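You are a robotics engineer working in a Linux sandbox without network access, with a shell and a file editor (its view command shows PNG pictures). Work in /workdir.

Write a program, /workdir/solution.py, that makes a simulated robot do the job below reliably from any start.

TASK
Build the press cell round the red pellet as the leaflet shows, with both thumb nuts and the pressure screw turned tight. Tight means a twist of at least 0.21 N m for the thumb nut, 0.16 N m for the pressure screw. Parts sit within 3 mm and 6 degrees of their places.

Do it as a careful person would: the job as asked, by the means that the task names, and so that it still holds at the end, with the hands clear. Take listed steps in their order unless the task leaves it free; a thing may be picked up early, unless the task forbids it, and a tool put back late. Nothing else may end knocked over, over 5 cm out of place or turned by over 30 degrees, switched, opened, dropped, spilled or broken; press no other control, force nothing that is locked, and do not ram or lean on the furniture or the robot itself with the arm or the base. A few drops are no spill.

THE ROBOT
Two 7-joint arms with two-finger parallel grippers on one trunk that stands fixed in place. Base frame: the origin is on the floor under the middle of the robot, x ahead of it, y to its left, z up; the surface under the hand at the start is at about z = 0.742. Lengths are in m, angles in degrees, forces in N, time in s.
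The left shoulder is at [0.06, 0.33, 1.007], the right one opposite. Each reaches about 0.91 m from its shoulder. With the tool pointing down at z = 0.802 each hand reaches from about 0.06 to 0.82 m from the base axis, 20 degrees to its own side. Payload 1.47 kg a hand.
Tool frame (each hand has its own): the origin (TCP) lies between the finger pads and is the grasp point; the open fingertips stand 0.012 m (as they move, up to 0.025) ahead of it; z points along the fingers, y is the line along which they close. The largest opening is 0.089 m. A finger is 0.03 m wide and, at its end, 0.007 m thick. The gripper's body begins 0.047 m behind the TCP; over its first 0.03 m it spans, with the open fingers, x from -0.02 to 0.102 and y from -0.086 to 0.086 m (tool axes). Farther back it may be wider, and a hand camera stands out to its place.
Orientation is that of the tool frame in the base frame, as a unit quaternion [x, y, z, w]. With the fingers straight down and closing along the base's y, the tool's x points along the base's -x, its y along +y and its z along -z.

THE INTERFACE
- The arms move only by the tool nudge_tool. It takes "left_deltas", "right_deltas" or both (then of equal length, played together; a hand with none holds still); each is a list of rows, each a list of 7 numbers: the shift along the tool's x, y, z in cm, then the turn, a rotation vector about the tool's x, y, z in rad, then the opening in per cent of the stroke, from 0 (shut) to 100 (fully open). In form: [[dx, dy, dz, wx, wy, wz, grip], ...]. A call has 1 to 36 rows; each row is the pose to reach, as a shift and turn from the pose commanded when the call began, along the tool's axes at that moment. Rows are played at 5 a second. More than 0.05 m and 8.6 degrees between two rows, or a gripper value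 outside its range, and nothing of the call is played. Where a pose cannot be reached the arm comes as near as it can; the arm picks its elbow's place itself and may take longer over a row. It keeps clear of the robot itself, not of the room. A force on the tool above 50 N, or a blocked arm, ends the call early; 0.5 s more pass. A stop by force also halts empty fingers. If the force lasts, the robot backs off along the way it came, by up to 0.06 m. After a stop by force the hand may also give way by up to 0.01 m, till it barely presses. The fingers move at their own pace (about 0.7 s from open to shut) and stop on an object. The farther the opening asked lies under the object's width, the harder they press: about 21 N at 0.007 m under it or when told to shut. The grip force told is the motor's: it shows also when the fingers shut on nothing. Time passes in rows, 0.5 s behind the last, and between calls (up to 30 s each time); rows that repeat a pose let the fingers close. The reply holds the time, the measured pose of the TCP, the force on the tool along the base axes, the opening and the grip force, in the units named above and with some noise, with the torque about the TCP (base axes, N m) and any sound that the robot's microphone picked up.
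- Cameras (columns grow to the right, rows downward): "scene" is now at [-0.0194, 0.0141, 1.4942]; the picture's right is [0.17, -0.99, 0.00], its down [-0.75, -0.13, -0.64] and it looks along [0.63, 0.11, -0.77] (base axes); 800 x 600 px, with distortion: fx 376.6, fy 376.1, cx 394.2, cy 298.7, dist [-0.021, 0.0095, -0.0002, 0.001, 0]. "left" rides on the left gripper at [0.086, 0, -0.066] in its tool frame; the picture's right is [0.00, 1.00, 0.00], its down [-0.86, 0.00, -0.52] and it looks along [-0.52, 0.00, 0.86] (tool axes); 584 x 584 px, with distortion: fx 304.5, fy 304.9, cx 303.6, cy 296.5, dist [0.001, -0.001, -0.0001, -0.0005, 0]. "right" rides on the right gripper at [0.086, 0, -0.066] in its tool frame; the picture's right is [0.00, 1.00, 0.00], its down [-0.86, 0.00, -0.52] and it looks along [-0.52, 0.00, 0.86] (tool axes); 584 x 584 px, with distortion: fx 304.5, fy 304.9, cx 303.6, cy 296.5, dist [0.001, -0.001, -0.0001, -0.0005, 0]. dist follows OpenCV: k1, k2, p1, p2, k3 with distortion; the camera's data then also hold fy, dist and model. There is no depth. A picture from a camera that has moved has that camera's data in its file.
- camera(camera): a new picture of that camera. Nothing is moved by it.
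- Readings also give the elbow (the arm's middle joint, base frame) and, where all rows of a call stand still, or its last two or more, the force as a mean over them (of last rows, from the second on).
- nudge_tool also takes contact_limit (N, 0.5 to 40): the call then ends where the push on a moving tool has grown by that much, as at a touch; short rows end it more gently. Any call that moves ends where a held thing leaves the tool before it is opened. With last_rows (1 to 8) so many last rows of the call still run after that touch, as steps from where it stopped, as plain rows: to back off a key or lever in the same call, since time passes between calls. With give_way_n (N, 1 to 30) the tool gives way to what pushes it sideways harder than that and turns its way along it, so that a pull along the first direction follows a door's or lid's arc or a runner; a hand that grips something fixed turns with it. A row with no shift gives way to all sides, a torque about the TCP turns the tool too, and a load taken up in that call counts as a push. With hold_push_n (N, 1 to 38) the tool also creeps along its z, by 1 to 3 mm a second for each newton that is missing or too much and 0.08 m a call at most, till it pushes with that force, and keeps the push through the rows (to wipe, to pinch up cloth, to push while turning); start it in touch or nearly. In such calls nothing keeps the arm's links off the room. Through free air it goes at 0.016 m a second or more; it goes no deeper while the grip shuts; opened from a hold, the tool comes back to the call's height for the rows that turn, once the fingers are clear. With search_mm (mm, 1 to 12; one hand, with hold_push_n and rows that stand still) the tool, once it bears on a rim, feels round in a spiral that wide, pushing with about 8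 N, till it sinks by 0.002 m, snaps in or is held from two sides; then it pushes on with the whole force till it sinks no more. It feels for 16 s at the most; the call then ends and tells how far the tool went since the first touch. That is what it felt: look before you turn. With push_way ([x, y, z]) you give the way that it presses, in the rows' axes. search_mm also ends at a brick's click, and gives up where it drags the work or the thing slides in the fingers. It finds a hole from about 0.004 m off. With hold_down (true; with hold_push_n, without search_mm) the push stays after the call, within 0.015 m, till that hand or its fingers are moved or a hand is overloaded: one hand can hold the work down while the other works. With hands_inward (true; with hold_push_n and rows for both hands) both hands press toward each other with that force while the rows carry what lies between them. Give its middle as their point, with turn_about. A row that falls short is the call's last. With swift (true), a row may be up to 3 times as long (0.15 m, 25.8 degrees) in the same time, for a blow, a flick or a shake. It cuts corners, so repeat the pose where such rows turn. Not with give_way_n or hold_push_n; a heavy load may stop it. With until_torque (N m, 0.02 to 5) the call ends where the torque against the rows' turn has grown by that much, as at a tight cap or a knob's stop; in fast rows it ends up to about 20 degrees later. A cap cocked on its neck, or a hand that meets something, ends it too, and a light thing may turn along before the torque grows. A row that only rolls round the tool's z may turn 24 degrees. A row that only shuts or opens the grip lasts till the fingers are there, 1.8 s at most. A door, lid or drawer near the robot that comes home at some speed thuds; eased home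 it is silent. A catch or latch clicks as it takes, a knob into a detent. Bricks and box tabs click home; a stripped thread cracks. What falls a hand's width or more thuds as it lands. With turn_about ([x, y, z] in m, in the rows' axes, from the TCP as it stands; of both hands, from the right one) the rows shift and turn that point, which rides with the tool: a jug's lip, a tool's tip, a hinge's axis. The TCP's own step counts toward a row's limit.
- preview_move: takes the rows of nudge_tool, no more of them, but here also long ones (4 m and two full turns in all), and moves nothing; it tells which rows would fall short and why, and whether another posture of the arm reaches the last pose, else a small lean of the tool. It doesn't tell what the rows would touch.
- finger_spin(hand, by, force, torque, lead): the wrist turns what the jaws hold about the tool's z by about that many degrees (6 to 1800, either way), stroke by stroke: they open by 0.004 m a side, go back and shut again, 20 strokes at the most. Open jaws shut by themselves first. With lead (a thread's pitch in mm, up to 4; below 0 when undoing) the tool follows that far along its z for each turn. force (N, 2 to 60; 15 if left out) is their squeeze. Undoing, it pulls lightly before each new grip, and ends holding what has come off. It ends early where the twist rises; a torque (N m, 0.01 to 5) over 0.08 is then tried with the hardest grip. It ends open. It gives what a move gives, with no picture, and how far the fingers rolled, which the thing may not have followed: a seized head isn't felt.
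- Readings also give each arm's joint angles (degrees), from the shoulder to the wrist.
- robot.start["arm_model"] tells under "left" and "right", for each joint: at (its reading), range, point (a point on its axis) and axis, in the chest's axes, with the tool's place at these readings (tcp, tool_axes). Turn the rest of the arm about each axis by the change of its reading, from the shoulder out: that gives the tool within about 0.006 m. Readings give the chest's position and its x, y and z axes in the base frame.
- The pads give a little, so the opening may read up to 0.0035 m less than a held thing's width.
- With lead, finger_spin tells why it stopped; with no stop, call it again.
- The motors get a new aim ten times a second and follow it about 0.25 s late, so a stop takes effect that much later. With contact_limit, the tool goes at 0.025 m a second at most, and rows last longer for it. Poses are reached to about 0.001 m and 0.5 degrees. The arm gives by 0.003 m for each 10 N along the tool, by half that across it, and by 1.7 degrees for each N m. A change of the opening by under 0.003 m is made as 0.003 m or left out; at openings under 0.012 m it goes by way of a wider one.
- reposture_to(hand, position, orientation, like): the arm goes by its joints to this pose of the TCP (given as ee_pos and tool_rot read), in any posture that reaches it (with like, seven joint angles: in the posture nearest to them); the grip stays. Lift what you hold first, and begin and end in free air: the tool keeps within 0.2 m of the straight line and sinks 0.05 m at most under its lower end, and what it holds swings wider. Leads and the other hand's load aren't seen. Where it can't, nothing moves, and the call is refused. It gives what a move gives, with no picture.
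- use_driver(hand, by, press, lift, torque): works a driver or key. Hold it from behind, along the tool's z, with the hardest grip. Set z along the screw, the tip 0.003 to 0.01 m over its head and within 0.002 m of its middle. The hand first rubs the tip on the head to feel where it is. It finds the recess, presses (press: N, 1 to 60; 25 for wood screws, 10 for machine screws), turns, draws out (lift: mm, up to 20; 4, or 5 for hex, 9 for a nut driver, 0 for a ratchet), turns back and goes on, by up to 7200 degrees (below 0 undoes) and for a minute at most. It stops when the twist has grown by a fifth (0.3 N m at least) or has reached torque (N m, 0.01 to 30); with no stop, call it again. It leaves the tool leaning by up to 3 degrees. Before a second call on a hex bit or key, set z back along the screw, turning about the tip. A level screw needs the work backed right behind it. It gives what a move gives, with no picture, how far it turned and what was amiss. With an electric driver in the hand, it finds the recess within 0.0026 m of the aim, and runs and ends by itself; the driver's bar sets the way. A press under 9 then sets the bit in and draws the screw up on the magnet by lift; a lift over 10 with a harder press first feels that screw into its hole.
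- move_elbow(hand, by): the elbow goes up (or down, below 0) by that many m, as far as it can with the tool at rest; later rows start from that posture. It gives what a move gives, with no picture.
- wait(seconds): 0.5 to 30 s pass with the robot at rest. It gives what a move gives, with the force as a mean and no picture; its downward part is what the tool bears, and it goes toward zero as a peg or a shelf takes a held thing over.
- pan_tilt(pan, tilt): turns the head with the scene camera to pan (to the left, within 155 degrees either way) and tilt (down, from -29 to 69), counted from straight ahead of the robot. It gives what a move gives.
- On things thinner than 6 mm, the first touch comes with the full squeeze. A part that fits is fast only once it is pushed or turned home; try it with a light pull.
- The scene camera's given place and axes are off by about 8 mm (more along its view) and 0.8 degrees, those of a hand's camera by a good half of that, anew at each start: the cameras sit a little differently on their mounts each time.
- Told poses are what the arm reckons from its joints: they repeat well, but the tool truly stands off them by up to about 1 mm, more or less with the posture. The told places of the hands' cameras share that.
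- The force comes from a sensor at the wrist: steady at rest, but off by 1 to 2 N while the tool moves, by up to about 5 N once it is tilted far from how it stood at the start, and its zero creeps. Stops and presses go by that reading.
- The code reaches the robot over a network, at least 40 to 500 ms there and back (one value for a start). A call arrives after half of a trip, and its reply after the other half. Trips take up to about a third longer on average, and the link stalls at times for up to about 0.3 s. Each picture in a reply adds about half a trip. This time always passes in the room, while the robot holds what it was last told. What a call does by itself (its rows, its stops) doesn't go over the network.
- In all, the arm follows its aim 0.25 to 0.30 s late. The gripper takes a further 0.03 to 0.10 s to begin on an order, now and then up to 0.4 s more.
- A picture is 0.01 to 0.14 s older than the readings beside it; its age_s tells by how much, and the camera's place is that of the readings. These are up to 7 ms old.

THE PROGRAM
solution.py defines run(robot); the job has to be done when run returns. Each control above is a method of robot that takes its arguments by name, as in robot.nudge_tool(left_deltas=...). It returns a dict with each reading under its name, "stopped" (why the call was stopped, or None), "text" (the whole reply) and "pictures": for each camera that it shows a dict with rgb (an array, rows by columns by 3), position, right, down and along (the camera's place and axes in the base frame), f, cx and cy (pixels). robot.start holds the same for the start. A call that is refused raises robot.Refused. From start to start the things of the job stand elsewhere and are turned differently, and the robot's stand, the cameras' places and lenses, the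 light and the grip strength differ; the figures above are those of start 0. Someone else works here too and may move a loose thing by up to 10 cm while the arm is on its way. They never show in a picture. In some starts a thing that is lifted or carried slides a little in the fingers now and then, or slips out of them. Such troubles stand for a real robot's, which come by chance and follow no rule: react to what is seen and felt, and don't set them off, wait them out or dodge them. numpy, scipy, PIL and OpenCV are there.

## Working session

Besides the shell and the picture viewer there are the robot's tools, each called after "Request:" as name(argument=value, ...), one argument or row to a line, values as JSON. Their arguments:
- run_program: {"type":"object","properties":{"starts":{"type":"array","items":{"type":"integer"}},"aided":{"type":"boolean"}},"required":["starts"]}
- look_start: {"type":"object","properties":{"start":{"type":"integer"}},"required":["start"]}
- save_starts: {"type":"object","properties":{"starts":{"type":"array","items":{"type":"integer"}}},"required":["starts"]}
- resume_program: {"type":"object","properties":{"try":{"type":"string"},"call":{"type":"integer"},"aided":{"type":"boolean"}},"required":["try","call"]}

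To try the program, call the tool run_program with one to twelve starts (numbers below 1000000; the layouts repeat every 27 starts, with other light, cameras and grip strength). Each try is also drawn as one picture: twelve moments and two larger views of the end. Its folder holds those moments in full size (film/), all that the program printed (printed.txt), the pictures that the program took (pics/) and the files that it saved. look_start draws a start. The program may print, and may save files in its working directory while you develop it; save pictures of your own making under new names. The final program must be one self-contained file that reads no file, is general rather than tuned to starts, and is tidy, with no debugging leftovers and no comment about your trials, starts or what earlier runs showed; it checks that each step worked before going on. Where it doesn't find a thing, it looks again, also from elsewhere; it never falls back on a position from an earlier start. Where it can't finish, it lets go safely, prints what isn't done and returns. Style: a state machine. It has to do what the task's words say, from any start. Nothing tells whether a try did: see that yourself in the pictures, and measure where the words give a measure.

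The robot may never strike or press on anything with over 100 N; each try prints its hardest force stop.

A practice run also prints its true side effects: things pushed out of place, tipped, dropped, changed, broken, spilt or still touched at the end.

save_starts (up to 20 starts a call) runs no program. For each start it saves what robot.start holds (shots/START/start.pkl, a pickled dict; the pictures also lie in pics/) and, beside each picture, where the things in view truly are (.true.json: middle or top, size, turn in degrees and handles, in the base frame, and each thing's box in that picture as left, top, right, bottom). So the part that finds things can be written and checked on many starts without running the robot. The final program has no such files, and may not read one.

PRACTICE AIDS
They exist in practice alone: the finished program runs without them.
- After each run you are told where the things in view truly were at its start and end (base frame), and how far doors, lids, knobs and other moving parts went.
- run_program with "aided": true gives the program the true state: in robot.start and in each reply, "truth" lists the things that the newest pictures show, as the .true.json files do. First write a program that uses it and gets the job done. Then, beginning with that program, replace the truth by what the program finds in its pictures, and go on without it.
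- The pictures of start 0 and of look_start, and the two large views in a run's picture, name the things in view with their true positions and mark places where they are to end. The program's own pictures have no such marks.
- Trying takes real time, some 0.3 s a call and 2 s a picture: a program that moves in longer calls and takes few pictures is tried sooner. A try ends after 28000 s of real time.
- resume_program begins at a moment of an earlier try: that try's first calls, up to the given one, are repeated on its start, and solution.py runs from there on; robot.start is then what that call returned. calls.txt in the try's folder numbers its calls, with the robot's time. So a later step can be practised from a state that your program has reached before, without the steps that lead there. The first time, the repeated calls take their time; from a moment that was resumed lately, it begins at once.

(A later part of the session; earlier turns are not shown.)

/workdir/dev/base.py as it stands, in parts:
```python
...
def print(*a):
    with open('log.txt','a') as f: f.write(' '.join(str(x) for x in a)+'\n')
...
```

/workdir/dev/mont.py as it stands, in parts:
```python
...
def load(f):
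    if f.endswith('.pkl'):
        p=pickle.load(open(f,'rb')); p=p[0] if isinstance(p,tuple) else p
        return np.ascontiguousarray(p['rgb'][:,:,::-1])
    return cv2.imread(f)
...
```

```bash
cd /workdir; ls; ls dev; cat dev/p1_vision.py
```

```text
dev
pics
runs
shots
solution.py
start0
ba.pkl
ba.py
base.py
cam.py
fing.pkl
fing.py
geo.py
geo2.py
geo3.py
mont.py
mounts.pkl
p1_vision.py
shapes0.py
t1.py
t2.py
"""Builds the press cell round the red pellet, as a state machine.

Each hand camera is calibrated on its own fingers.  Things are found and
measured by fitting their outlines to the pictures, set down by touch, and
checked in a new picture before the next step of the leaflet begins.
Lengths are in m, except in the tables of shapes, which are in mm.
"""
from dataclasses import dataclass

import cv2
import numpy as np
from scipy.spatial.transform import Rotation

MM = 0.001
UP = np.array([0.0, 0.0, 1.0])
BENCH_Z = 0.742
TRAY_FLOOR = 0.0035


# ------------------------------------------------------------------ geometry

def turn(vector_deg):
    return Rotation.from_rotvec(np.radians(vector_deg)).as_matrix()


def heading(deg):
    return np.array([np.cos(np.radians(deg)), np.sin(np.radians(deg)), 0.0])


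def bearing(vector):
    return float(np.degrees(np.arctan2(vector[1], vector[0])))


def wrapped(deg, period=360.0):
    return (deg + period / 2) % period - period / 2


def apart(a, b):
    """The level distance between two points."""
    return float(np.hypot(a[0] - b[0], a[1] - b[1]))


def at_height(point, z):
    return np.array([point[0], point[1], z])


@dataclass
class Pose:
    pos: np.ndarray
    rot: np.ndarray

    @staticmethod
    def upright(pos, yaw=0.0):
        return Pose(np.array(pos, float), turn(UP * yaw))

    @property
    def yaw(self):
        return bearing(self.rot[:, 0])

    @property
    def tilt(self):
        return float(np.degrees(np.arccos(min(1.0, abs(self.rot[2, 2])))))

    def outer(self, points):
        return np.asarray(points) @ self.rot.T + self.pos

    def inner(self, points):
        return (np.asarray(points) - self.pos) @ self.rot

    def inverse(self):
        return Pose(-self.rot.T @ self.pos, self.rot.T)

    def __matmul__(self, other):
        return Pose(self.outer(other.pos), self.rot @ other.rot)

    def moved(self, step):
        """Shifted (mm) and turned (degrees) along its own axes."""
        return self @ Pose(step[:3] * MM, turn(step[3:]))


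def rays_hit_box(points, eye, box):
    """Whether the lines from the points to the eye pass through the box."""
    ray = eye - points
    ray = np.where(np.abs(ray) < 1e-9, 1e-9, ray)
    a, b = (box[0::2] - points) / ray, (box[1::2] - points) / ray
    return np.minimum(a, b).max(-1).clip(0) < np.maximum(a, b).min(-1).clip(max=1)


def rays_hit_tube(points, eye, tube):
    x, bore, radius, foot, top = tube
    ray, start = eye - points, points[:, :2] - [x, 0.0]
    rise = np.where(np.abs(ray[:, 2]) < 1e-9, 1e-9, ray[:, 2])
    a, b = (foot - points[:, 2]) / rise, (top - points[:, 2]) / rise
    first, last = np.minimum(a, b).clip(0), np.maximum(a, b).clip(max=1)
    nearest = -(start * ray[:, :2]).sum(1) / ((ray[:, :2] ** 2).sum(1) + 1e-12)
    spans = [np.hypot(*(start + t[:, None] * ray[:, :2]).T)
             for t in (first, last, np.clip(nearest, first, last))]
    return (first < last) & (spans[2] < radius) & (np.maximum(spans[0], spans[1]) > bore)


class Shape:
    """A part's body and edges, from the middle of its underside.

    tubes: (x, bore radius, radius, foot, top); rings: edges (x, radius, z);
    slab: (half length, half width, foot, top).
    """
    SKIN = 0.4 * MM

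    def __init__(self, tubes, rings, slab=None):
        self.tubes = np.array(tubes, float).reshape(-1, 5) * MM
        self.rings = np.array(rings, float).reshape(-1, 3) * MM
        self.slab = None if slab is None else np.array(slab) * MM

    def hides(self, points, eye):
        hidden = np.zeros(len(points), bool)
        for tube in self.tubes:
            skin = self.SKIN * np.array([0, tube[1] > 0, -1, 1, -1])
            hidden |= rays_hit_tube(points, eye, tube + skin)
        if self.slab is not None:
            length, width, foot, top = self.slab + self.SKIN * np.array([-1, -1, 1, -1])
            hidden |= rays_hit_box(points, eye, np.array([-length, length, -width, width, foot, top]))
        return hidden

    def outline(self, eye):
        """Points and directions of the edges that face the eye."""
        points, ways = [], []

        def line(a, b, spacing):
            a, b = np.array(a), np.array(b)
            count = max(2, int(np.linalg.norm(b - a) / spacing))
            points.append(np.linspace(a, b, count))
            ways.append(np.tile((b - a) / np.linalg.norm(b - a), (count, 1)))

        for x, radius, z in self.rings:
            angles = np.linspace(0, 2 * np.pi, int(16 + 2400 * radius), endpoint=False)
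            cos, sin = np.cos(angles), np.sin(angles)
            points.append(np.c_[x + radius * cos, radius * sin, z + 0 * cos])
            ways.append(np.c_[-sin, cos, 0 * cos])
        for x, _, radius, foot, top in self.tubes:
            span = np.hypot(eye[0] - x, eye[1])
            if span > 2 * radius and (top - foot) * span > 0.003 * np.linalg.norm(eye):
                for side in (1, -1):
                    angle = np.arctan2(eye[1], eye[0] - x) + side * np.arccos(radius / span)
                    rim = [x + radius * np.cos(angle), radius * np.sin(angle)]
                    line(rim + [foot + 1.5 * MM], rim + [top - 1.5 * MM], 0.0015 + (top - foot) / 40)
        if self.slab is not None:
            length, width, foot, top = self.slab
            corner = 7 * MM
            for z in (foot, top):
                for side in (1, -1):
                    line([corner - length, side * width, z], [length - corner, side * width, z], 0.004)
                    line([side * length, corner - width, z], [side * length, width - corner, z], 0.002)
        points, ways = np.vstack(points), np.vstack(ways)
        shown = ~self.hides(points, eye)
        return points[shown], ways[shown]


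# ------------------------------------------------------- the hand and its camera

STROKE = 0.089
CAMERA_MOUNT = Pose(np.array([0.086, 0.0, -0.066]),
                    turn([0, -31.15, 0]) @ turn([0, 0, 90]))

# Straight edges of one finger's outline (mm, from its pad with the jaws open),
# each with the number of points that are measured on it.
FINGER_EDGES = [((-14.3, 0.0, -19.3), (-14.3, 0.0, 7.7), 14),
                ((-10.8, 0.05, 12.2), (11.2, 0.05, 12.2), 10),
                ((15.5, 2.5, 11.75), (15.5, 5.5, 11.75), 3),
                ((16.25, 6.9, 9.7), (16.25, 6.9, -1.3), 6),
                ((8.25, 13.9, -0.3), (8.25, 13.9, -19.3), 10),
                ((8.65, 19.5, -32.9), (8.65, 29.0, -42.4), 8)]
FINGER_BOXES = np.array([(-16, 17, -0.6, 8, -28, 13), (-10, 10, 0, 15, -40, 4),
                         (-13, 14, 2, 21, -48, -22), (-13, 14, 8, 44, -62, -35)]) * MM
PALM_BOX = np.array([-22, 22, -56, 56, -150, -45]) * MM


def finger_advance(width):
    """How far the fingers stand ahead of where they are when fully open."""
    return np.sqrt(0.055 ** 2 - (width / 2 - 0.009) ** 2) - 0.04204


def tip_ahead(width):
    return 0.012 + finger_advance(width)


def finger_outline(width):
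    points, ways = [], []
    for side in (1, -1):
        for a, b, count in FINGER_EDGES:
            line = np.linspace(a, b, count) * MM + [0, width / 2, finger_advance(width)]
            way = (line[-1] - line[0]) / np.linalg.norm(line[-1] - line[0])
            points.append(line * [1, side, 1])
            ways.append(np.tile(way * [side, 1, side], (count, 1)))
    return np.vstack(points), np.vstack(ways)


def hand_boxes(width):
    boxes = FINGER_BOXES + np.repeat([0, width / 2, finger_advance(width)], 2)
    return [PALM_BOX, *boxes, *(boxes[:, [0, 1, 3, 2, 4, 5]] * [1, 1, -1, -1, 1, 1])]


def sample(image, pixels, how=cv2.INTER_LINEAR):
    flat = pixels.reshape(1, -1, 2).astype(np.float32)
    parts = [cv2.remap(image, flat[:, i:i + 30000], None, how, borderMode=cv2.BORDER_REPLICATE)
             for i in range(0, flat.shape[1], 30000)]
    return np.concatenate(parts, 1).reshape(*pixels.shape[:-1], -1)


class Picture:
    """A hand camera's picture, with the place of the tool and of the camera."""

    def __init__(self, shot, tcp, width, mount):
        self.rgb = shot["rgb"].astype(np.float32)
        self.lens = (shot["f"], shot.get("fy", shot["f"]), shot["cx"], shot["cy"],
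                     *shot.get("dist", [0] * 5))
        axes = Rotation.from_matrix(np.c_[shot["right"], shot["down"], shot["along"]]).as_matrix()
        self.tool = Pose(np.array(tcp, float), axes @ CAMERA_MOUNT.rot.T)
        self.camera = self.tool @ mount
        self.width = width
        self.smooth = cv2.GaussianBlur(self.rgb, (0, 0), 0.7)
        steps = np.linalg.norm(self.smooth[:, 1:] - self.smooth[:, :-1], axis=2)
        self.grain = max(0.8, float(np.median(steps)))
        self.covers = []

    def to_pixels(self, points):
        """From the camera's own axes to pixels."""
        fx, fy, cx, cy, k1, k2, p1, p2, k3 = self.lens
        depth = np.maximum(points[..., 2], 0.01)
        x, y = (points[..., 0] / depth).clip(-3, 3), (points[..., 1] / depth).clip(-3, 3)
        r2 = x * x + y * y
        scale = 1 + r2 * (k1 + r2 * (k2 + r2 * k3))
        return np.stack([cx + fx * (x * scale + 2 * p1 * x * y + p2 * (r2 + 2 * x * x)),
                         cy + fy * (y * scale + 2 * p2 * x * y + p1 * (r2 + 2 * y * y))], -1)

    def project(self, points):
        return self.to_pixels(self.camera.inner(points))

    def colours(self, points):
        return sample(self.smooth, self.project(points))

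    def shows(self, points):
        """Which points are in the picture, and behind neither the hand nor a known thing."""
        pixels = self.project(points)
        shown = ((pixels > 5) & (pixels < np.array(self.rgb.shape[1::-1]) - 6)).all(1)
        local, eye = self.tool.inner(points), self.tool.inner(self.camera.pos)
        for box in hand_boxes(self.width):
            shown &= ~rays_hit_box(local, eye, box)
        for shape, pose in self.covers:
            shown &= ~shape.hides(pose.inner(points), pose.inner(self.camera.pos))
        return shown

    def edges(self, pixels, normals, reach, brightening=False):
        """The offset and strength of the likeliest edge across each outline point."""
        across = np.arange(-reach - 1.5, reach + 1.51, 0.5)
        along = normals[:, ::-1] * [1, -1]
        grid = (pixels[:, None, None] + across[:, None, None] * normals[:, None, None]
                + np.array([-1.0, 0.0, 1.0])[:, None] * along[:, None, None])
        profile = sample(self.rgb, grid, cv2.INTER_CUBIC).mean(2)
        step = profile[:, 2:] - profile[:, :-2]
        size = step.mean(2) if brightening else np.linalg.norm(step, axis=2)
        before, here, after, across = size[:, :-2], size[:, 1:-1], size[:, 2:], across[2:-2]
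        peaks = here * ((here >= before) & (here > after))
        pick = np.arange(len(pixels)), np.argmax(peaks * np.exp(-0.7 * (across / reach) ** 2), 1)
        bend = np.minimum(before[pick] - 2 * here[pick] + after[pick], -1e-6)
        return across[pick[1]] + (0.25 * (before[pick] - after[pick]) / bend).clip(-0.5, 0.5), peaks[pick]

    def agreement(self, pixels, normals):
        """For each outline point, from -1 to 1: whether an edge runs along it."""
        along = normals[:, ::-1] * [1, -1]
        power = [((sample(self.smooth, pixels + way) - sample(self.smooth, pixels - way)) ** 2).sum(1)
                 for way in (0.8 * normals, 0.8 * along)]
        return (power[0] - 3 * power[1]) / (power[0] + 3 * power[1] + (4 * self.grain) ** 2)


def with_normals(project, points, ways):
    pixels = project(points)
    along = project(points + 0.1 * MM * ways) - pixels
    along /= np.linalg.norm(along, axis=1, keepdims=True) + 1e-12
    return pixels, along[:, ::-1] * [1, -1]


def robust_step(residuals, values, spread, scale, rounds=4):
    """Least squares that discounts outliers; spread is how far each value may be from zero."""
    values, free = values.copy(), np.flatnonzero(spread)
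    base = residuals(values)
    slopes = np.stack([(residuals(values + 0.01 * np.eye(len(values))[i]) - base) / 0.01 for i in free], 1)
    step = np.zeros(len(free))
    for k in range(rounds):
        weights = 1 / (1 + ((base + slopes @ step) / (scale * (2 if k == 0 else 1))) ** 2)
        prior = 1 / spread[free] ** 2
        step = -np.linalg.solve(slopes.T @ (slopes * weights[:, None]) + np.diag(prior),
                                slopes.T @ (weights * base) + prior * values[free])
    values[free] += step
    return values


def calibrate(pictures):
    """The camera's true mount, from the fingers' outline; and the share of it that fits."""
    first = pictures[0]
    points, ways = finger_outline(first.width)
    _, normals = with_normals(lambda p: first.to_pixels(CAMERA_MOUNT.inner(p)), points, ways)
    shifts = np.stack(np.meshgrid(*[np.arange(-15, 15.1, 1.25)] * 3), -1).reshape(-1, 3)
    pixels = first.to_pixels(CAMERA_MOUNT.inner(points) - shifts[:, None] * MM)
    light = np.log(8 + first.smooth.mean(2))
    contrast = (sample(light, pixels + 2 * normals) - sample(light, pixels - 2 * normals)).clip(-0.5, 0.5)
    values = np.r_[shifts[np.argmax(contrast.mean((1, 2)))], np.zeros(3 + len(pictures))]
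    spread = np.r_[[25.0] * 3, [2.0] * 3, [0.6] * len(pictures)]

    def outline(values, i):
        mount = CAMERA_MOUNT.moved(values[:6])
        return with_normals(lambda p: pictures[i].to_pixels(mount.inner(p)),
                            *finger_outline(pictures[i].width + values[6 + i] * MM))

    for reach in (5, 4, 3, 2, 2):
        found = []
        for i, picture in enumerate(pictures):
            pixels, normals = outline(values, i)
            offsets, strength = picture.edges(pixels, normals, reach, brightening=True)
            found.append((pixels + offsets[:, None] * normals, normals, strength > 2 * picture.grain))

        def misses(values):
            return np.concatenate([((outline(values, i)[0] - marks) * normals).sum(1)[clear]
                                   for i, (marks, normals, clear) in enumerate(found)])

        values = robust_step(misses, values, spread, reach / 5)
    return CAMERA_MOUNT.moved(values[:6]), np.sum(np.abs(misses(values)) < 0.6) / (len(points) * len(pictures))


# --------------------------------------------------------------- measuring things

@dataclass
class Match:
    pose: Pose
    score: float  # how well the picture's edges follow the outline, up to 1
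    share: float  # how much of the outline is in view


def fit(pictures, shape, guess, spread, reaches=(4, 2.5, 1.5)):
    """Fits a shape's outline to pictures.

    spread: how far the pose may differ from the guess along (mm) and about
    (degrees) its own axes; a zero holds that value.
    """
    spread = np.array(spread, float)
    values = np.zeros(6)

    def visible(picture, pose):
        points, ways = shape.outline(pose.inner(picture.camera.pos))
        shown = picture.shows(pose.outer(points))
        pixels, normals = with_normals(lambda p: picture.project(pose.outer(p)), points[shown], ways[shown])
        return points[shown], pixels, normals, shown.mean()

    for reach in reaches:
        found = []
        for picture in pictures:
            points, pixels, normals, _ = visible(picture, guess.moved(values))
            if len(points) >= 8:
                offsets, strength = picture.edges(pixels, normals, reach)
                clear = strength > 3 * picture.grain
                found.append((picture, points[clear], (pixels + offsets[:, None] * normals)[clear], normals[clear]))
        if sum(len(entry[1]) for entry in found) < 8:
            return Match(guess, 0.0, 0.0)

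        def misses(values):
            pose = guess.moved(values)
            return np.concatenate([((picture.project(pose.outer(points)) - marks) * normals).sum(1)
                                   for picture, points, marks, normals in found])

        values = robust_step(misses, values, spread / 2, reach / 2.5)
    pose = guess.moved(values)
    views = [(picture, *visible(picture, pose)) for picture in pictures]
    votes = [picture.agreement(pixels, normals) for picture, points, pixels, normals, _ in views if len(points)]
    return Match(pose, float(np.concatenate(votes).mean()) if votes else 0.0, max(view[4] for view in views))
```

```bash
cd /workdir; cat dev/shapes0.py; cat dev/base.py; cat dev/t1.py; cat dev/geo.py; cat dev/mont.py; cat solution.py | tail -60
```

```text
S={'white':dict(tubes=[(0,0,18,0,7),(0,13.5,18,7,12.6)],rings=[(0,18,12.6),(0,13.5,12.1),(0,18,0.2)]),
'anvil':dict(tubes=[(0,0,12.9,0,10.5),(0,0,6.2,10.5,26.5)],rings=[(0,5.7,26.6),(0,12.7,10.5),(0,12.9,0.2)]),
'sleeve':dict(tubes=[(0,7,17,0,3),(0,7,12,3,33.2)],rings=[(0,11.7,33.2),(0,6.7,31.6),(0,17,3)]),
'jacket':dict(tubes=[(0,13,18.9,0,22.8)],rings=[(0,18.9,22.8),(0,13,22),(0,18.8,0)]),
'pellet':dict(tubes=[(0,0,6.4,0,8.6)],rings=[(0,6.4,8.6),(0,6.4,0.2)]),
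'plunger':dict(tubes=[(0,0,12.9,18.3,29.5)],rings=[(0,12.8,29.2),(0,12.8,18.3)]),
'black':dict(tubes=[(0,0,18,0,12.6)],rings=[(0,17.9,12.3),(0,8.9,13.2),(0,17.8,0)]),
'washer':dict(tubes=[(0,5,10.7,0,3.6)],rings=[(0,10.6,3.6),(0,5,3.2),(0,10.7,0.2)]),
'nut':dict(tubes=[(0,4.6,13.7,5,14.6)],rings=[(0,13.4,14.6),(0,4.6,14.3),(0,13.7,5)]),
'screw':dict(tubes=[(0,0,16.6,36,49.6)],rings=[(0,16.5,49.6),(0,16.5,36)]),
'frame':dict(tubes=[(x,0,7,14,105) for x in(-70,70)]+[(x,0,4,105,133) for x in(-70,70)],rings=[(0,19,13.5)]+[(x,r,z) for x in (-70,70) for r,z in[(6.8,105),(3.5,133)]],slab=(90,36,0,14)),
'bridge':dict(tubes=[(0,5,11,12,17.5)],rings=[(0,11,17.5),(0,5.3,16),(-70,4.6,11.5),(70,4.6,11.5)],slab=(86,16,0,11.8)),
}
NAME={'white':'white insulator','anvil':'steel anvil','sleeve':'beige sleeve','jacket':'blue jacket','pellet':'red pellet','plunger':'brass plunger','black':'black insulator','washer':'thick washer','nut':'thumb nut','screw':'pressure screw','frame':'press cell frame','bridge':'blue bridge'}
FOOT={k:0.7455 for k in S}; FOOT['washer']=0.7525; FOOT['frame']=0.742
import numpy as np, cv2, pickle, json, time
from scipy.spatial.transform import Rotation as Rot

DOWN = np.array([[-1.,0,0],[0,1,0],[0,0,-1]])
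def Rz(d): return Rot.from_euler('z',d,degrees=True).as_matrix()
def Ry(d): return Rot.from_euler('y',d,degrees=True).as_matrix()
def Rx(d): return Rot.from_euler('x',d,degrees=True).as_matrix()

def print(*a):
    with open('log.txt','a') as f: f.write(' '.join(str(x) for x in a)+'\n')
class Arm:
    def __init__(s, robot, side):
        s.robot=robot; s.side=side; s.r=robot.start
        s.p=np.array(s.r[side+'_ee_pos'],float); s.R=Rot.from_quat(s.r[side+'_tool_rot']).as_matrix(); s.g=100
    def meas(s):
        return np.array(s.r[s.side+'_ee_pos'],float), Rot.from_quat(s.r[s.side+'_tool_rot']).as_matrix()
    def rows(s, poses):
        out=[]
        for p,R,g in poses:
            out.append([*(100*s.R.T@(p-s.p)), *Rot.from_matrix(s.R.T@R).as_rotvec(), g])
        return [[float(v) for v in r] for r in out]
    def go(s,p=None,R=None,g=None,step=0.035,ang=7.5,hold=1,**kw):
        p=s.p if p is None else np.array(p,float); R=s.R if R is None else R; g=s.g if g is None else g
        rv=Rot.from_matrix(s.R.T@R).as_rotvec()
        n=max(1,int(np.ceil(max(np.linalg.norm(p-s.p)/step,np.degrees(np.linalg.norm(rv))/ang))))
        poses=[(s.p+(p-s.p)*i/n, s.R@Rot.from_rotvec(rv*i/n).as_matrix(), g) for i in range(1,n+1)]+[(p,R,g)]*hold
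        while poses:
            part,poses=poses[:36],poses[36:]
            s.r=s.robot.nudge_tool(**{s.side+'_deltas':s.rows(part)},**kw)
            s.p,s.R,s.g=part[-1]
            if s.r['stopped']:
                print('stopped',s.r['stopped']); s.p,s.R=s.meas(); break
        mp,mR=s.meas()
        print(s.side,'t',s.r['t'],'cmd',np.round(s.p,4),'err mm',np.round(1000*(mp-s.p),1),'deg',np.round(np.degrees(Rot.from_matrix(mR@s.R.T).as_rotvec()),2),'F',s.r[s.side+'_contact_force'],'M',s.r[s.side+'_ft_torque'],'w',s.r[s.side+'_grip_width'],s.r[s.side+'_grip_force'])
        if np.linalg.norm(mp-s.p)>0.004 or Rot.from_matrix(mR@s.R.T).magnitude()>0.03:
            print([l for l in s.r['text'].split('\n') if 'row' in l]); s.p,s.R=mp,mR
        return s.r
    def cam_to(s, c, R):
        return s.go(np.array(c)-R@np.array([0.086,0,-0.066]),R)
    def pic(s,name=None):
        r=s.robot.camera(camera=s.side); p=r['pictures'][s.side]
        if name: pickle.dump((p,{k:v for k,v in s.r.items() if k!='pictures'}),open(name+'.pkl','wb'))
        return p
import sys;sys.path.insert(0,'dev')
from p1_vision import *
from shapes0 import *
import pickle,time
from geo import truth,CAL,mount
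np.set_printoptions(suppress=True,linewidth=200)
def P(f,side,m=CAMERA_MOUNT):
    p,r=pickle.load(open(f,'rb')); return Picture(p,r[side+'_ee_pos'],r[side+'_grip_width'],m)
def show(m): return np.round(np.r_[1000*(m.pos-CAMERA_MOUNT.pos),Rotation.from_matrix(m.rot@CAMERA_MOUNT.rot.T).as_rotvec(degrees=True)],2)
if __name__=='__main__':
  for s,side in CAL:
    t=time.time()
    a,qa=calibrate([P(f'runs/006_start{s}/{side}_g{g}.pkl',side) for g in (100,)])
    b,qb=calibrate([P(f'runs/006_start{s}/{side}_g{g}.pkl',side) for g in (100,25)])
    c,qc=calibrate([P(f'runs/006_start{s}/{side}_g{g}.pkl',side) for g in (100,75,50,25)])
    print(show(a),round(qa,2),show(b),round(qb,2),show(c),round(qc,2),round(time.time()-t,1))
  M={}
  for s in range(30):
    d=pickle.load(open(f'shots/{s}/start.pkl','rb'))
    for side in('left','right'):
        p=Picture(d['pictures'][side],d[side+'_ee_pos'],d[side+'_grip_width'],CAMERA_MOUNT); m,q=calibrate([p]); M[s,side]=(m.pos,m.rot,q,show(m),p.grain)
  pickle.dump(M,open('dev/mounts.pkl','wb'))
  A=np.array([v[3] for v in M.values()]); print(A.mean(0),A.std(0),np.abs(A).max(0)); print(np.round(sorted(v[2] for v in M.values()),2)); print(np.round(sorted(v[4] for v in M.values()),1))
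import sys;sys.path.insert(0,'dev')
from cam import *
import json
from scipy.optimize import least_squares
cams,X,SEG=pickle.load(open('dev/fing.pkl','rb'))
CAL={c:x-[0,0,2.3,0,0,0] for c,x in zip(cams,X)}
def truth(s):
    T=[]
    for c in ['scene','left','right']: T+=json.load(open(f'shots/{s}/pics/000_{c}.true.json'))['things']
    o={}
    for t in T:
        n=t['name']
        if n in o and o[n]['centre']!=t['centre']: n+='2'
        o[n]=t
    return o
class V:
    def __init__(s,f,side,x,mode='tcp'):
        s.p,s.r=ld(f); c,R=campose(s.p); s.T=R@RC.T; s.tcp=np.array(s.r[side+'_ee_pos']) if mode=='tcp' else c-s.T@PC
        s.img=s.p['rgb'].astype(np.float32); s.set(x)
    def set(s,x):
        c,R=mount(x); s.c=s.tcp+s.T@c; s.R=s.T@R
    def pr(s,P): return proj_c(s.p,(np.asarray(P)-s.c)@s.R)
def ring(c,r,z,n=72):
    a=np.arange(n)*2*np.pi/n; return np.c_[c[0]+r*np.cos(a),c[1]+r*np.sin(a),np.full(n,z)]
def crop(v,P,half=45,k=5,curves=(),gamma=0.8):
    u=np.round(v.pr(P)).astype(int); im=np.pad(v.p['rgb'],((200,200),(200,200),(0,0)))[u[1]+200-half:u[1]+200+half,u[0]+200-half:u[0]+200+half,::-1]
    im=cv2.resize((255*(im/255.)**gamma).astype(np.uint8),None,fx=k,fy=k,interpolation=cv2.INTER_CUBIC)
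    for C in curves:
        for q in (v.pr(C)-u+half+0.5)*k-0.5: cv2.circle(im,tuple(np.round(q).astype(int).tolist()),1,(255,0,255),-1)
    return im[::-1,::-1]
def tubehide(P,eye,tubes):
    d=eye-P; d/=np.linalg.norm(d,axis=1)[:,None]
    t=np.r_[np.arange(1.2,12,0.8),np.arange(12,130,3.)]/1000
    Q=P[:,None]+d[:,None]*t[None,:,None]; h=np.zeros(len(P),bool)
    for x,y,ri,ro,z0,z1 in tubes:
        r=np.hypot(Q[...,0]-x,Q[...,1]-y); h|=((r>ri+3e-4*(ri>0)-1e-9)&(r<ro-3e-4)&(Q[...,2]>z0+3e-4)&(Q[...,2]<z1-3e-4)).any(1)
    return h
def handmask(v,x,w):
    c,R=mount(x); m=np.zeros((584,584),np.uint8)
    B=[(-.016,.017,-.001,.008,-.028,.013),(-.016,.017,-.001,.015,-.03,.003),(-.014,.014,0.0,.022,-.06,-.02),(-.012,.012,0.01,.045,-.075,-.04)]
    for sg in (1,-1):
        for b in B:
            P=np.array([[x_,sg*(y+w/2),z+tipz(w)] for x_ in b[:2] for y in b[2:4] for z in b[4:]])
            cv2.fillConvexPoly(m,cv2.convexHull(proj_c(v.p,(P-c)@R).astype(np.int32)),1)
    m[int(proj_c(v.p,(np.array([.02,0,-.044])-c)@R)[1]):]=1
    m[:4]=1;m[:,:4]=1;m[:,-4:]=1
    return cv2.dilate(m,np.ones((7,7),np.uint8))
import sys,cv2,numpy as np,pickle
def load(f):
    if f.endswith('.pkl'):
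        p=pickle.load(open(f,'rb')); p=p[0] if isinstance(p,tuple) else p
        return np.ascontiguousarray(p['rgb'][:,:,::-1])
    return cv2.imread(f)
def mont(ims,cols,out):
    h=max(i.shape[0] for i in ims); w=max(i.shape[1] for i in ims)
    rows=-(-len(ims)//cols); M=np.zeros((rows*h,cols*w,3),np.uint8)
    for k,i in enumerate(ims): M[k//cols*h:k//cols*h+i.shape[0],k%cols*w:k%cols*w+i.shape[1]]=i
    cv2.imwrite(out,M)
if __name__=='__main__':
    out,cols,sc,rot=sys.argv[1],int(sys.argv[2]),float(sys.argv[3]),int(sys.argv[4])
    ims=[load(f) for f in sys.argv[5:]]
    ims=[cv2.resize(np.ascontiguousarray(np.rot90(i,rot)),None,fx=sc,fy=sc,interpolation=cv2.INTER_CUBIC if sc>1 else cv2.INTER_AREA) for i in ims]
    mont(ims,cols,out)
def Rx(d): return Rot.from_euler('x',d,degrees=True).as_matrix()

def print(*a):
    with open('log.txt','a') as f: f.write(' '.join(str(x) for x in a)+'\n')
class Arm:
    def __init__(s, robot, side):
        s.robot=robot; s.side=side; s.r=robot.start
        s.p=np.array(s.r[side+'_ee_pos'],float); s.R=Rot.from_quat(s.r[side+'_tool_rot']).as_matrix(); s.g=100
    def meas(s):
        return np.array(s.r[s.side+'_ee_pos'],float), Rot.from_quat(s.r[s.side+'_tool_rot']).as_matrix()
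    def rows(s, poses):
        out=[]
        for p,R,g in poses:
            out.append([*(100*s.R.T@(p-s.p)), *Rot.from_matrix(s.R.T@R).as_rotvec(), g])
        return [[float(v) for v in r] for r in out]
    def go(s,p=None,R=None,g=None,step=0.035,ang=7.5,hold=1,**kw):
        p=s.p if p is None else np.array(p,float); R=s.R if R is None else R; g=s.g if g is None else g
        rv=Rot.from_matrix(s.R.T@R).as_rotvec()
        n=max(1,int(np.ceil(max(np.linalg.norm(p-s.p)/step,np.degrees(np.linalg.norm(rv))/ang))))
        poses=[(s.p+(p-s.p)*i/n, s.R@Rot.from_rotvec(rv*i/n).as_matrix(), g) for i in range(1,n+1)]+[(p,R,g)]*hold
        while poses:
            part,poses=poses[:36],poses[36:]
            s.r=s.robot.nudge_tool(**{s.side+'_deltas':s.rows(part)},**kw)
            s.p,s.R,s.g=part[-1]
            if s.r['stopped']:
                print('stopped',s.r['stopped']); s.p,s.R=s.meas(); break
        mp,mR=s.meas()
        print(s.side,'t',s.r['t'],'cmd',np.round(s.p,4),'err mm',np.round(1000*(mp-s.p),1),'deg',np.round(np.degrees(Rot.from_matrix(mR@s.R.T).as_rotvec()),2),'F',s.r[s.side+'_contact_force'],'M',s.r[s.side+'_ft_torque'],'w',s.r[s.side+'_grip_width'],s.r[s.side+'_grip_force'])
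        if np.linalg.norm(mp-s.p)>0.004 or Rot.from_matrix(mR@s.R.T).magnitude()>0.03:
            print([l for l in s.r['text'].split('\n') if 'row' in l]); s.p,s.R=mp,mR
        return s.r
    def cam_to(s, c, R):
        return s.go(np.array(c)-R@np.array([0.086,0,-0.066]),R)
    def pic(s,name=None):
        r=s.robot.camera(camera=s.side); p=r['pictures'][s.side]
        if name: pickle.dump((p,{k:v for k,v in s.r.items() if k!='pictures'}),open(name+'.pkl','wb'))
        return p

def run(robot):
    L=Arm(robot,'left'); R=Arm(robot,'right')
    T={t['name']:t for t in (robot.start['truth']['things'] if isinstance(robot.start['truth'],dict) else robot.start['truth'])}
    F=np.array(T['press cell frame']['centre']); a=T['press cell frame']['yaw']-180
    u=np.array([np.cos(np.radians(a)),np.sin(np.radians(a)),0]); P=F-0.07*u
    R.go([0.4,-0.35,1.0])
    # fingertip height by touch
    L.go([0.45,0.2,0.80],g=0,hold=5); L.pic('shut')
    L.go([0.45,0.2,0.775]); L.go([0.45,0.2,0.755],step=0.002,contact_limit=3); L.go([0.45,0.2,0.78],g=40,hold=5)
    L.go([0.45,0.2,0.755],step=0.002,contact_limit=3); L.go([0.45,0.2,0.78],g=100,hold=5)
    L.go([0.45,0.2,0.765]); L.go([0.45,0.2,0.745],step=0.002,contact_limit=3); L.go([0.45,0.2,0.93],g=50)
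    L.go([P[0],P[1],0.93],Rz(a+90)@DOWN,g=50)
    L.go([P[0],P[1],0.838]); L.pic('a')
    L.go(g=0,hold=6); L.pic('b')
    for k in range(4): L.go(L.p+[0,0,0.002],hold=4)
    L.pic('c')
    L.go(L.p+[0,0,-0.008],hold=4)
    for k in range(5): L.go(L.p-0.02*u,step=0.005,hold=2)
    L.pic('d')
    for k in range(4): L.go(None,Rz(12)@L.R,ang=3,hold=2)
    L.pic('e')
    L.go(g=50,hold=4); L.go(L.p+[0,0,0.1]); L.pic('f')
```

View /workdir/start0/pics/000_scene.png

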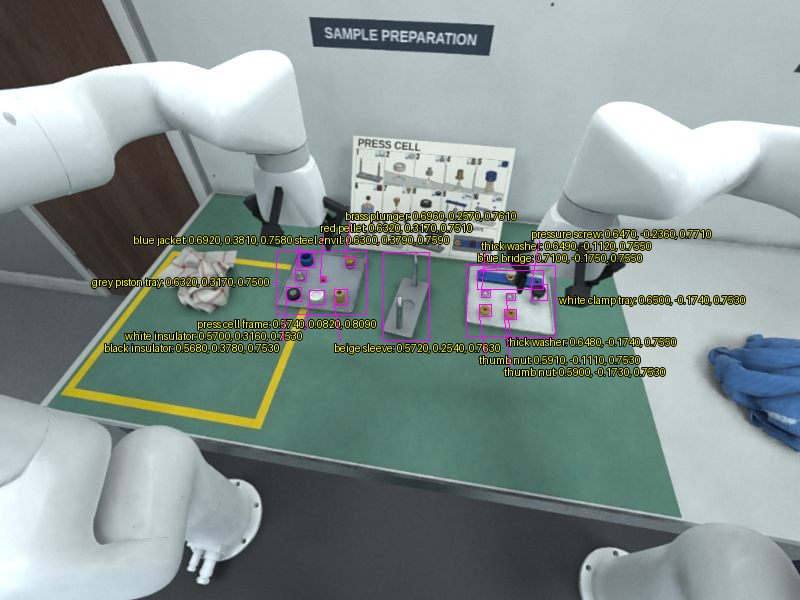

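```bash
cd /workdir; ls runs; ls runs/006_start0; python3 - <<'E'
import json
d=json.load(open('shots/0/pics/000_scene.true.json'))
print(d.keys())
for t in d['things']: print(t)
E
python3 dev/mont.py pics/m.png 5 0.6 2 runs/006_start0/left_t{0,1,2,3,4}.pkl runs/006_start0/right_t{0,1,2,3,4}.pkl runs/006_start0/left_f{0,1,2,3,4}.pkl
```

```text
002_start1
004_start0
005_start0
006_start0
006_start1
006_start2
006_start5
007_start0
calls.txt
film
film.png
grip0.pkl
grip1.pkl
grip2.pkl
left_f0.pkl
left_f1.pkl
left_f2.pkl
left_f3.pkl
left_f4.pkl
left_g100.pkl
left_g25.pkl
left_g50.pkl
left_g75.pkl
left_r0.pkl
left_r1.pkl
left_r2.pkl
left_r3.pkl
left_r4.pkl
left_t0.pkl
left_t1.pkl
left_t2.pkl
left_t3.pkl
left_t4.pkl
left_t5.pkl
pics
printed.txt
right_f0.pkl
right_f1.pkl
right_f2.pkl
right_f3.pkl
right_f4.pkl
right_g100.pkl
right_g25.pkl
right_g50.pkl
right_g75.pkl
right_r0.pkl
right_r1.pkl
right_r2.pkl
right_r3.pkl
right_r4.pkl
right_t0.pkl
right_t1.pkl
right_t2.pkl
right_t3.pkl
right_t4.pkl
right_t5.pkl
solution.py
dict_keys(['time_s', 'things'])
{'name': 'press cell frame', 'centre': [0.574, 0.082, 0.809], 'size': [0.18, 0.072, 0.134], 'yaw': 172.0, 'tilt': 0, 'foot_top_z': [0.742, 0.876], 'box': [383, 252, 429, 340]}
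{'name': 'white insulator', 'centre': [0.57, 0.316, 0.753], 'size': [0.036, 0.036, 0.014], 'yaw': -88.0, 'tilt': 0, 'foot_top_z': [0.746, 0.76], 'box': [309, 290, 324, 304]}
{'name': 'steel anvil', 'centre': [0.63, 0.379, 0.759], 'size': [0.026, 0.026, 0.027], 'yaw': -88.0, 'tilt': 0, 'foot_top_z': [0.746, 0.773], 'box': [295, 270, 306, 281]}
{'name': 'beige sleeve', 'centre': [0.572, 0.254, 0.763], 'size': [0.034, 0.032, 0.034], 'yaw': -88.0, 'tilt': 0, 'foot_top_z': [0.746, 0.78], 'box': [334, 289, 347, 305]}
{'name': 'blue jacket', 'centre': [0.692, 0.381, 0.758], 'size': [0.038, 0.036, 0.024], 'yaw': -88.0, 'tilt': 0, 'foot_top_z': [0.746, 0.77], 'box': [299, 252, 314, 267]}
{'name': 'red pellet', 'centre': [0.632, 0.317, 0.751], 'size': [0.013, 0.013, 0.01], 'yaw': -88.0, 'tilt': 0, 'foot_top_z': [0.746, 0.756], 'box': [320, 276, 326, 282]}
{'name': 'brass plunger', 'centre': [0.696, 0.257, 0.761], 'size': [0.026, 0.026, 0.031], 'yaw': -88.0, 'tilt': 0, 'foot_top_z': [0.746, 0.777], 'box': [345, 256, 355, 266]}
{'name': 'black insulator', 'centre': [0.568, 0.378, 0.753], 'size': [0.036, 0.036, 0.014], 'yaw': -88.0, 'tilt': 0, 'foot_top_z': [0.746, 0.76], 'box': [286, 287, 301, 301]}
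{'name': 'blue bridge', 'centre': [0.71, -0.175, 0.755], 'size': [0.172, 0.032, 0.018], 'yaw': -91.0, 'tilt': 0, 'foot_top_z': [0.746, 0.764], 'box': [477, 270, 543, 289]}
{'name': 'thick washer', 'centre': [0.649, -0.112, 0.755], 'size': [0.022, 0.021, 0.004], 'yaw': -91.0, 'tilt': 0, 'foot_top_z': [0.753, 0.757], 'box': [481, 290, 490, 297]}
{'name': 'thick washer', 'centre': [0.648, -0.174, 0.755], 'size': [0.022, 0.021, 0.004], 'yaw': -91.0, 'tilt': 0, 'foot_top_z': [0.753, 0.757], 'box': [506, 293, 515, 300]}
{'name': 'thumb nut', 'centre': [0.591, -0.111, 0.753], 'size': [0.028, 0.028, 0.015], 'yaw': 89.0, 'tilt': 0, 'foot_top_z': [0.746, 0.761], 'box': [479, 304, 491, 316]}
{'name': 'thumb nut', 'centre': [0.59, -0.173, 0.753], 'size': [0.028, 0.028, 0.015], 'yaw': 89.0, 'tilt': 0, 'foot_top_z': [0.746, 0.761], 'box': [504, 309, 516, 319]}
{'name': 'pressure screw', 'centre': [0.647, -0.236, 0.771], 'size': [0.034, 0.034, 0.05], 'yaw': 89.0, 'tilt': 0, 'foot_top_z': [0.746, 0.796], 'box': [531, 284, 547, 300]}
{'name': 'white clamp tray', 'centre': [0.65, -0.174, 0.753], 'size': [0.21, 0.2, 0.022], 'yaw': -91.0, 'tilt': 0, 'foot_top_z': [0.742, 0.764], 'box': [466, 265, 555, 336]}
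{'name': 'grey piston tray', 'centre': [0.632, 0.317, 0.75], 'size': [0.2, 0.2, 0.016], 'yaw': -88.0, 'tilt': 0, 'foot_top_z': [0.742, 0.758], 'box': [276, 251, 366, 314]}
```

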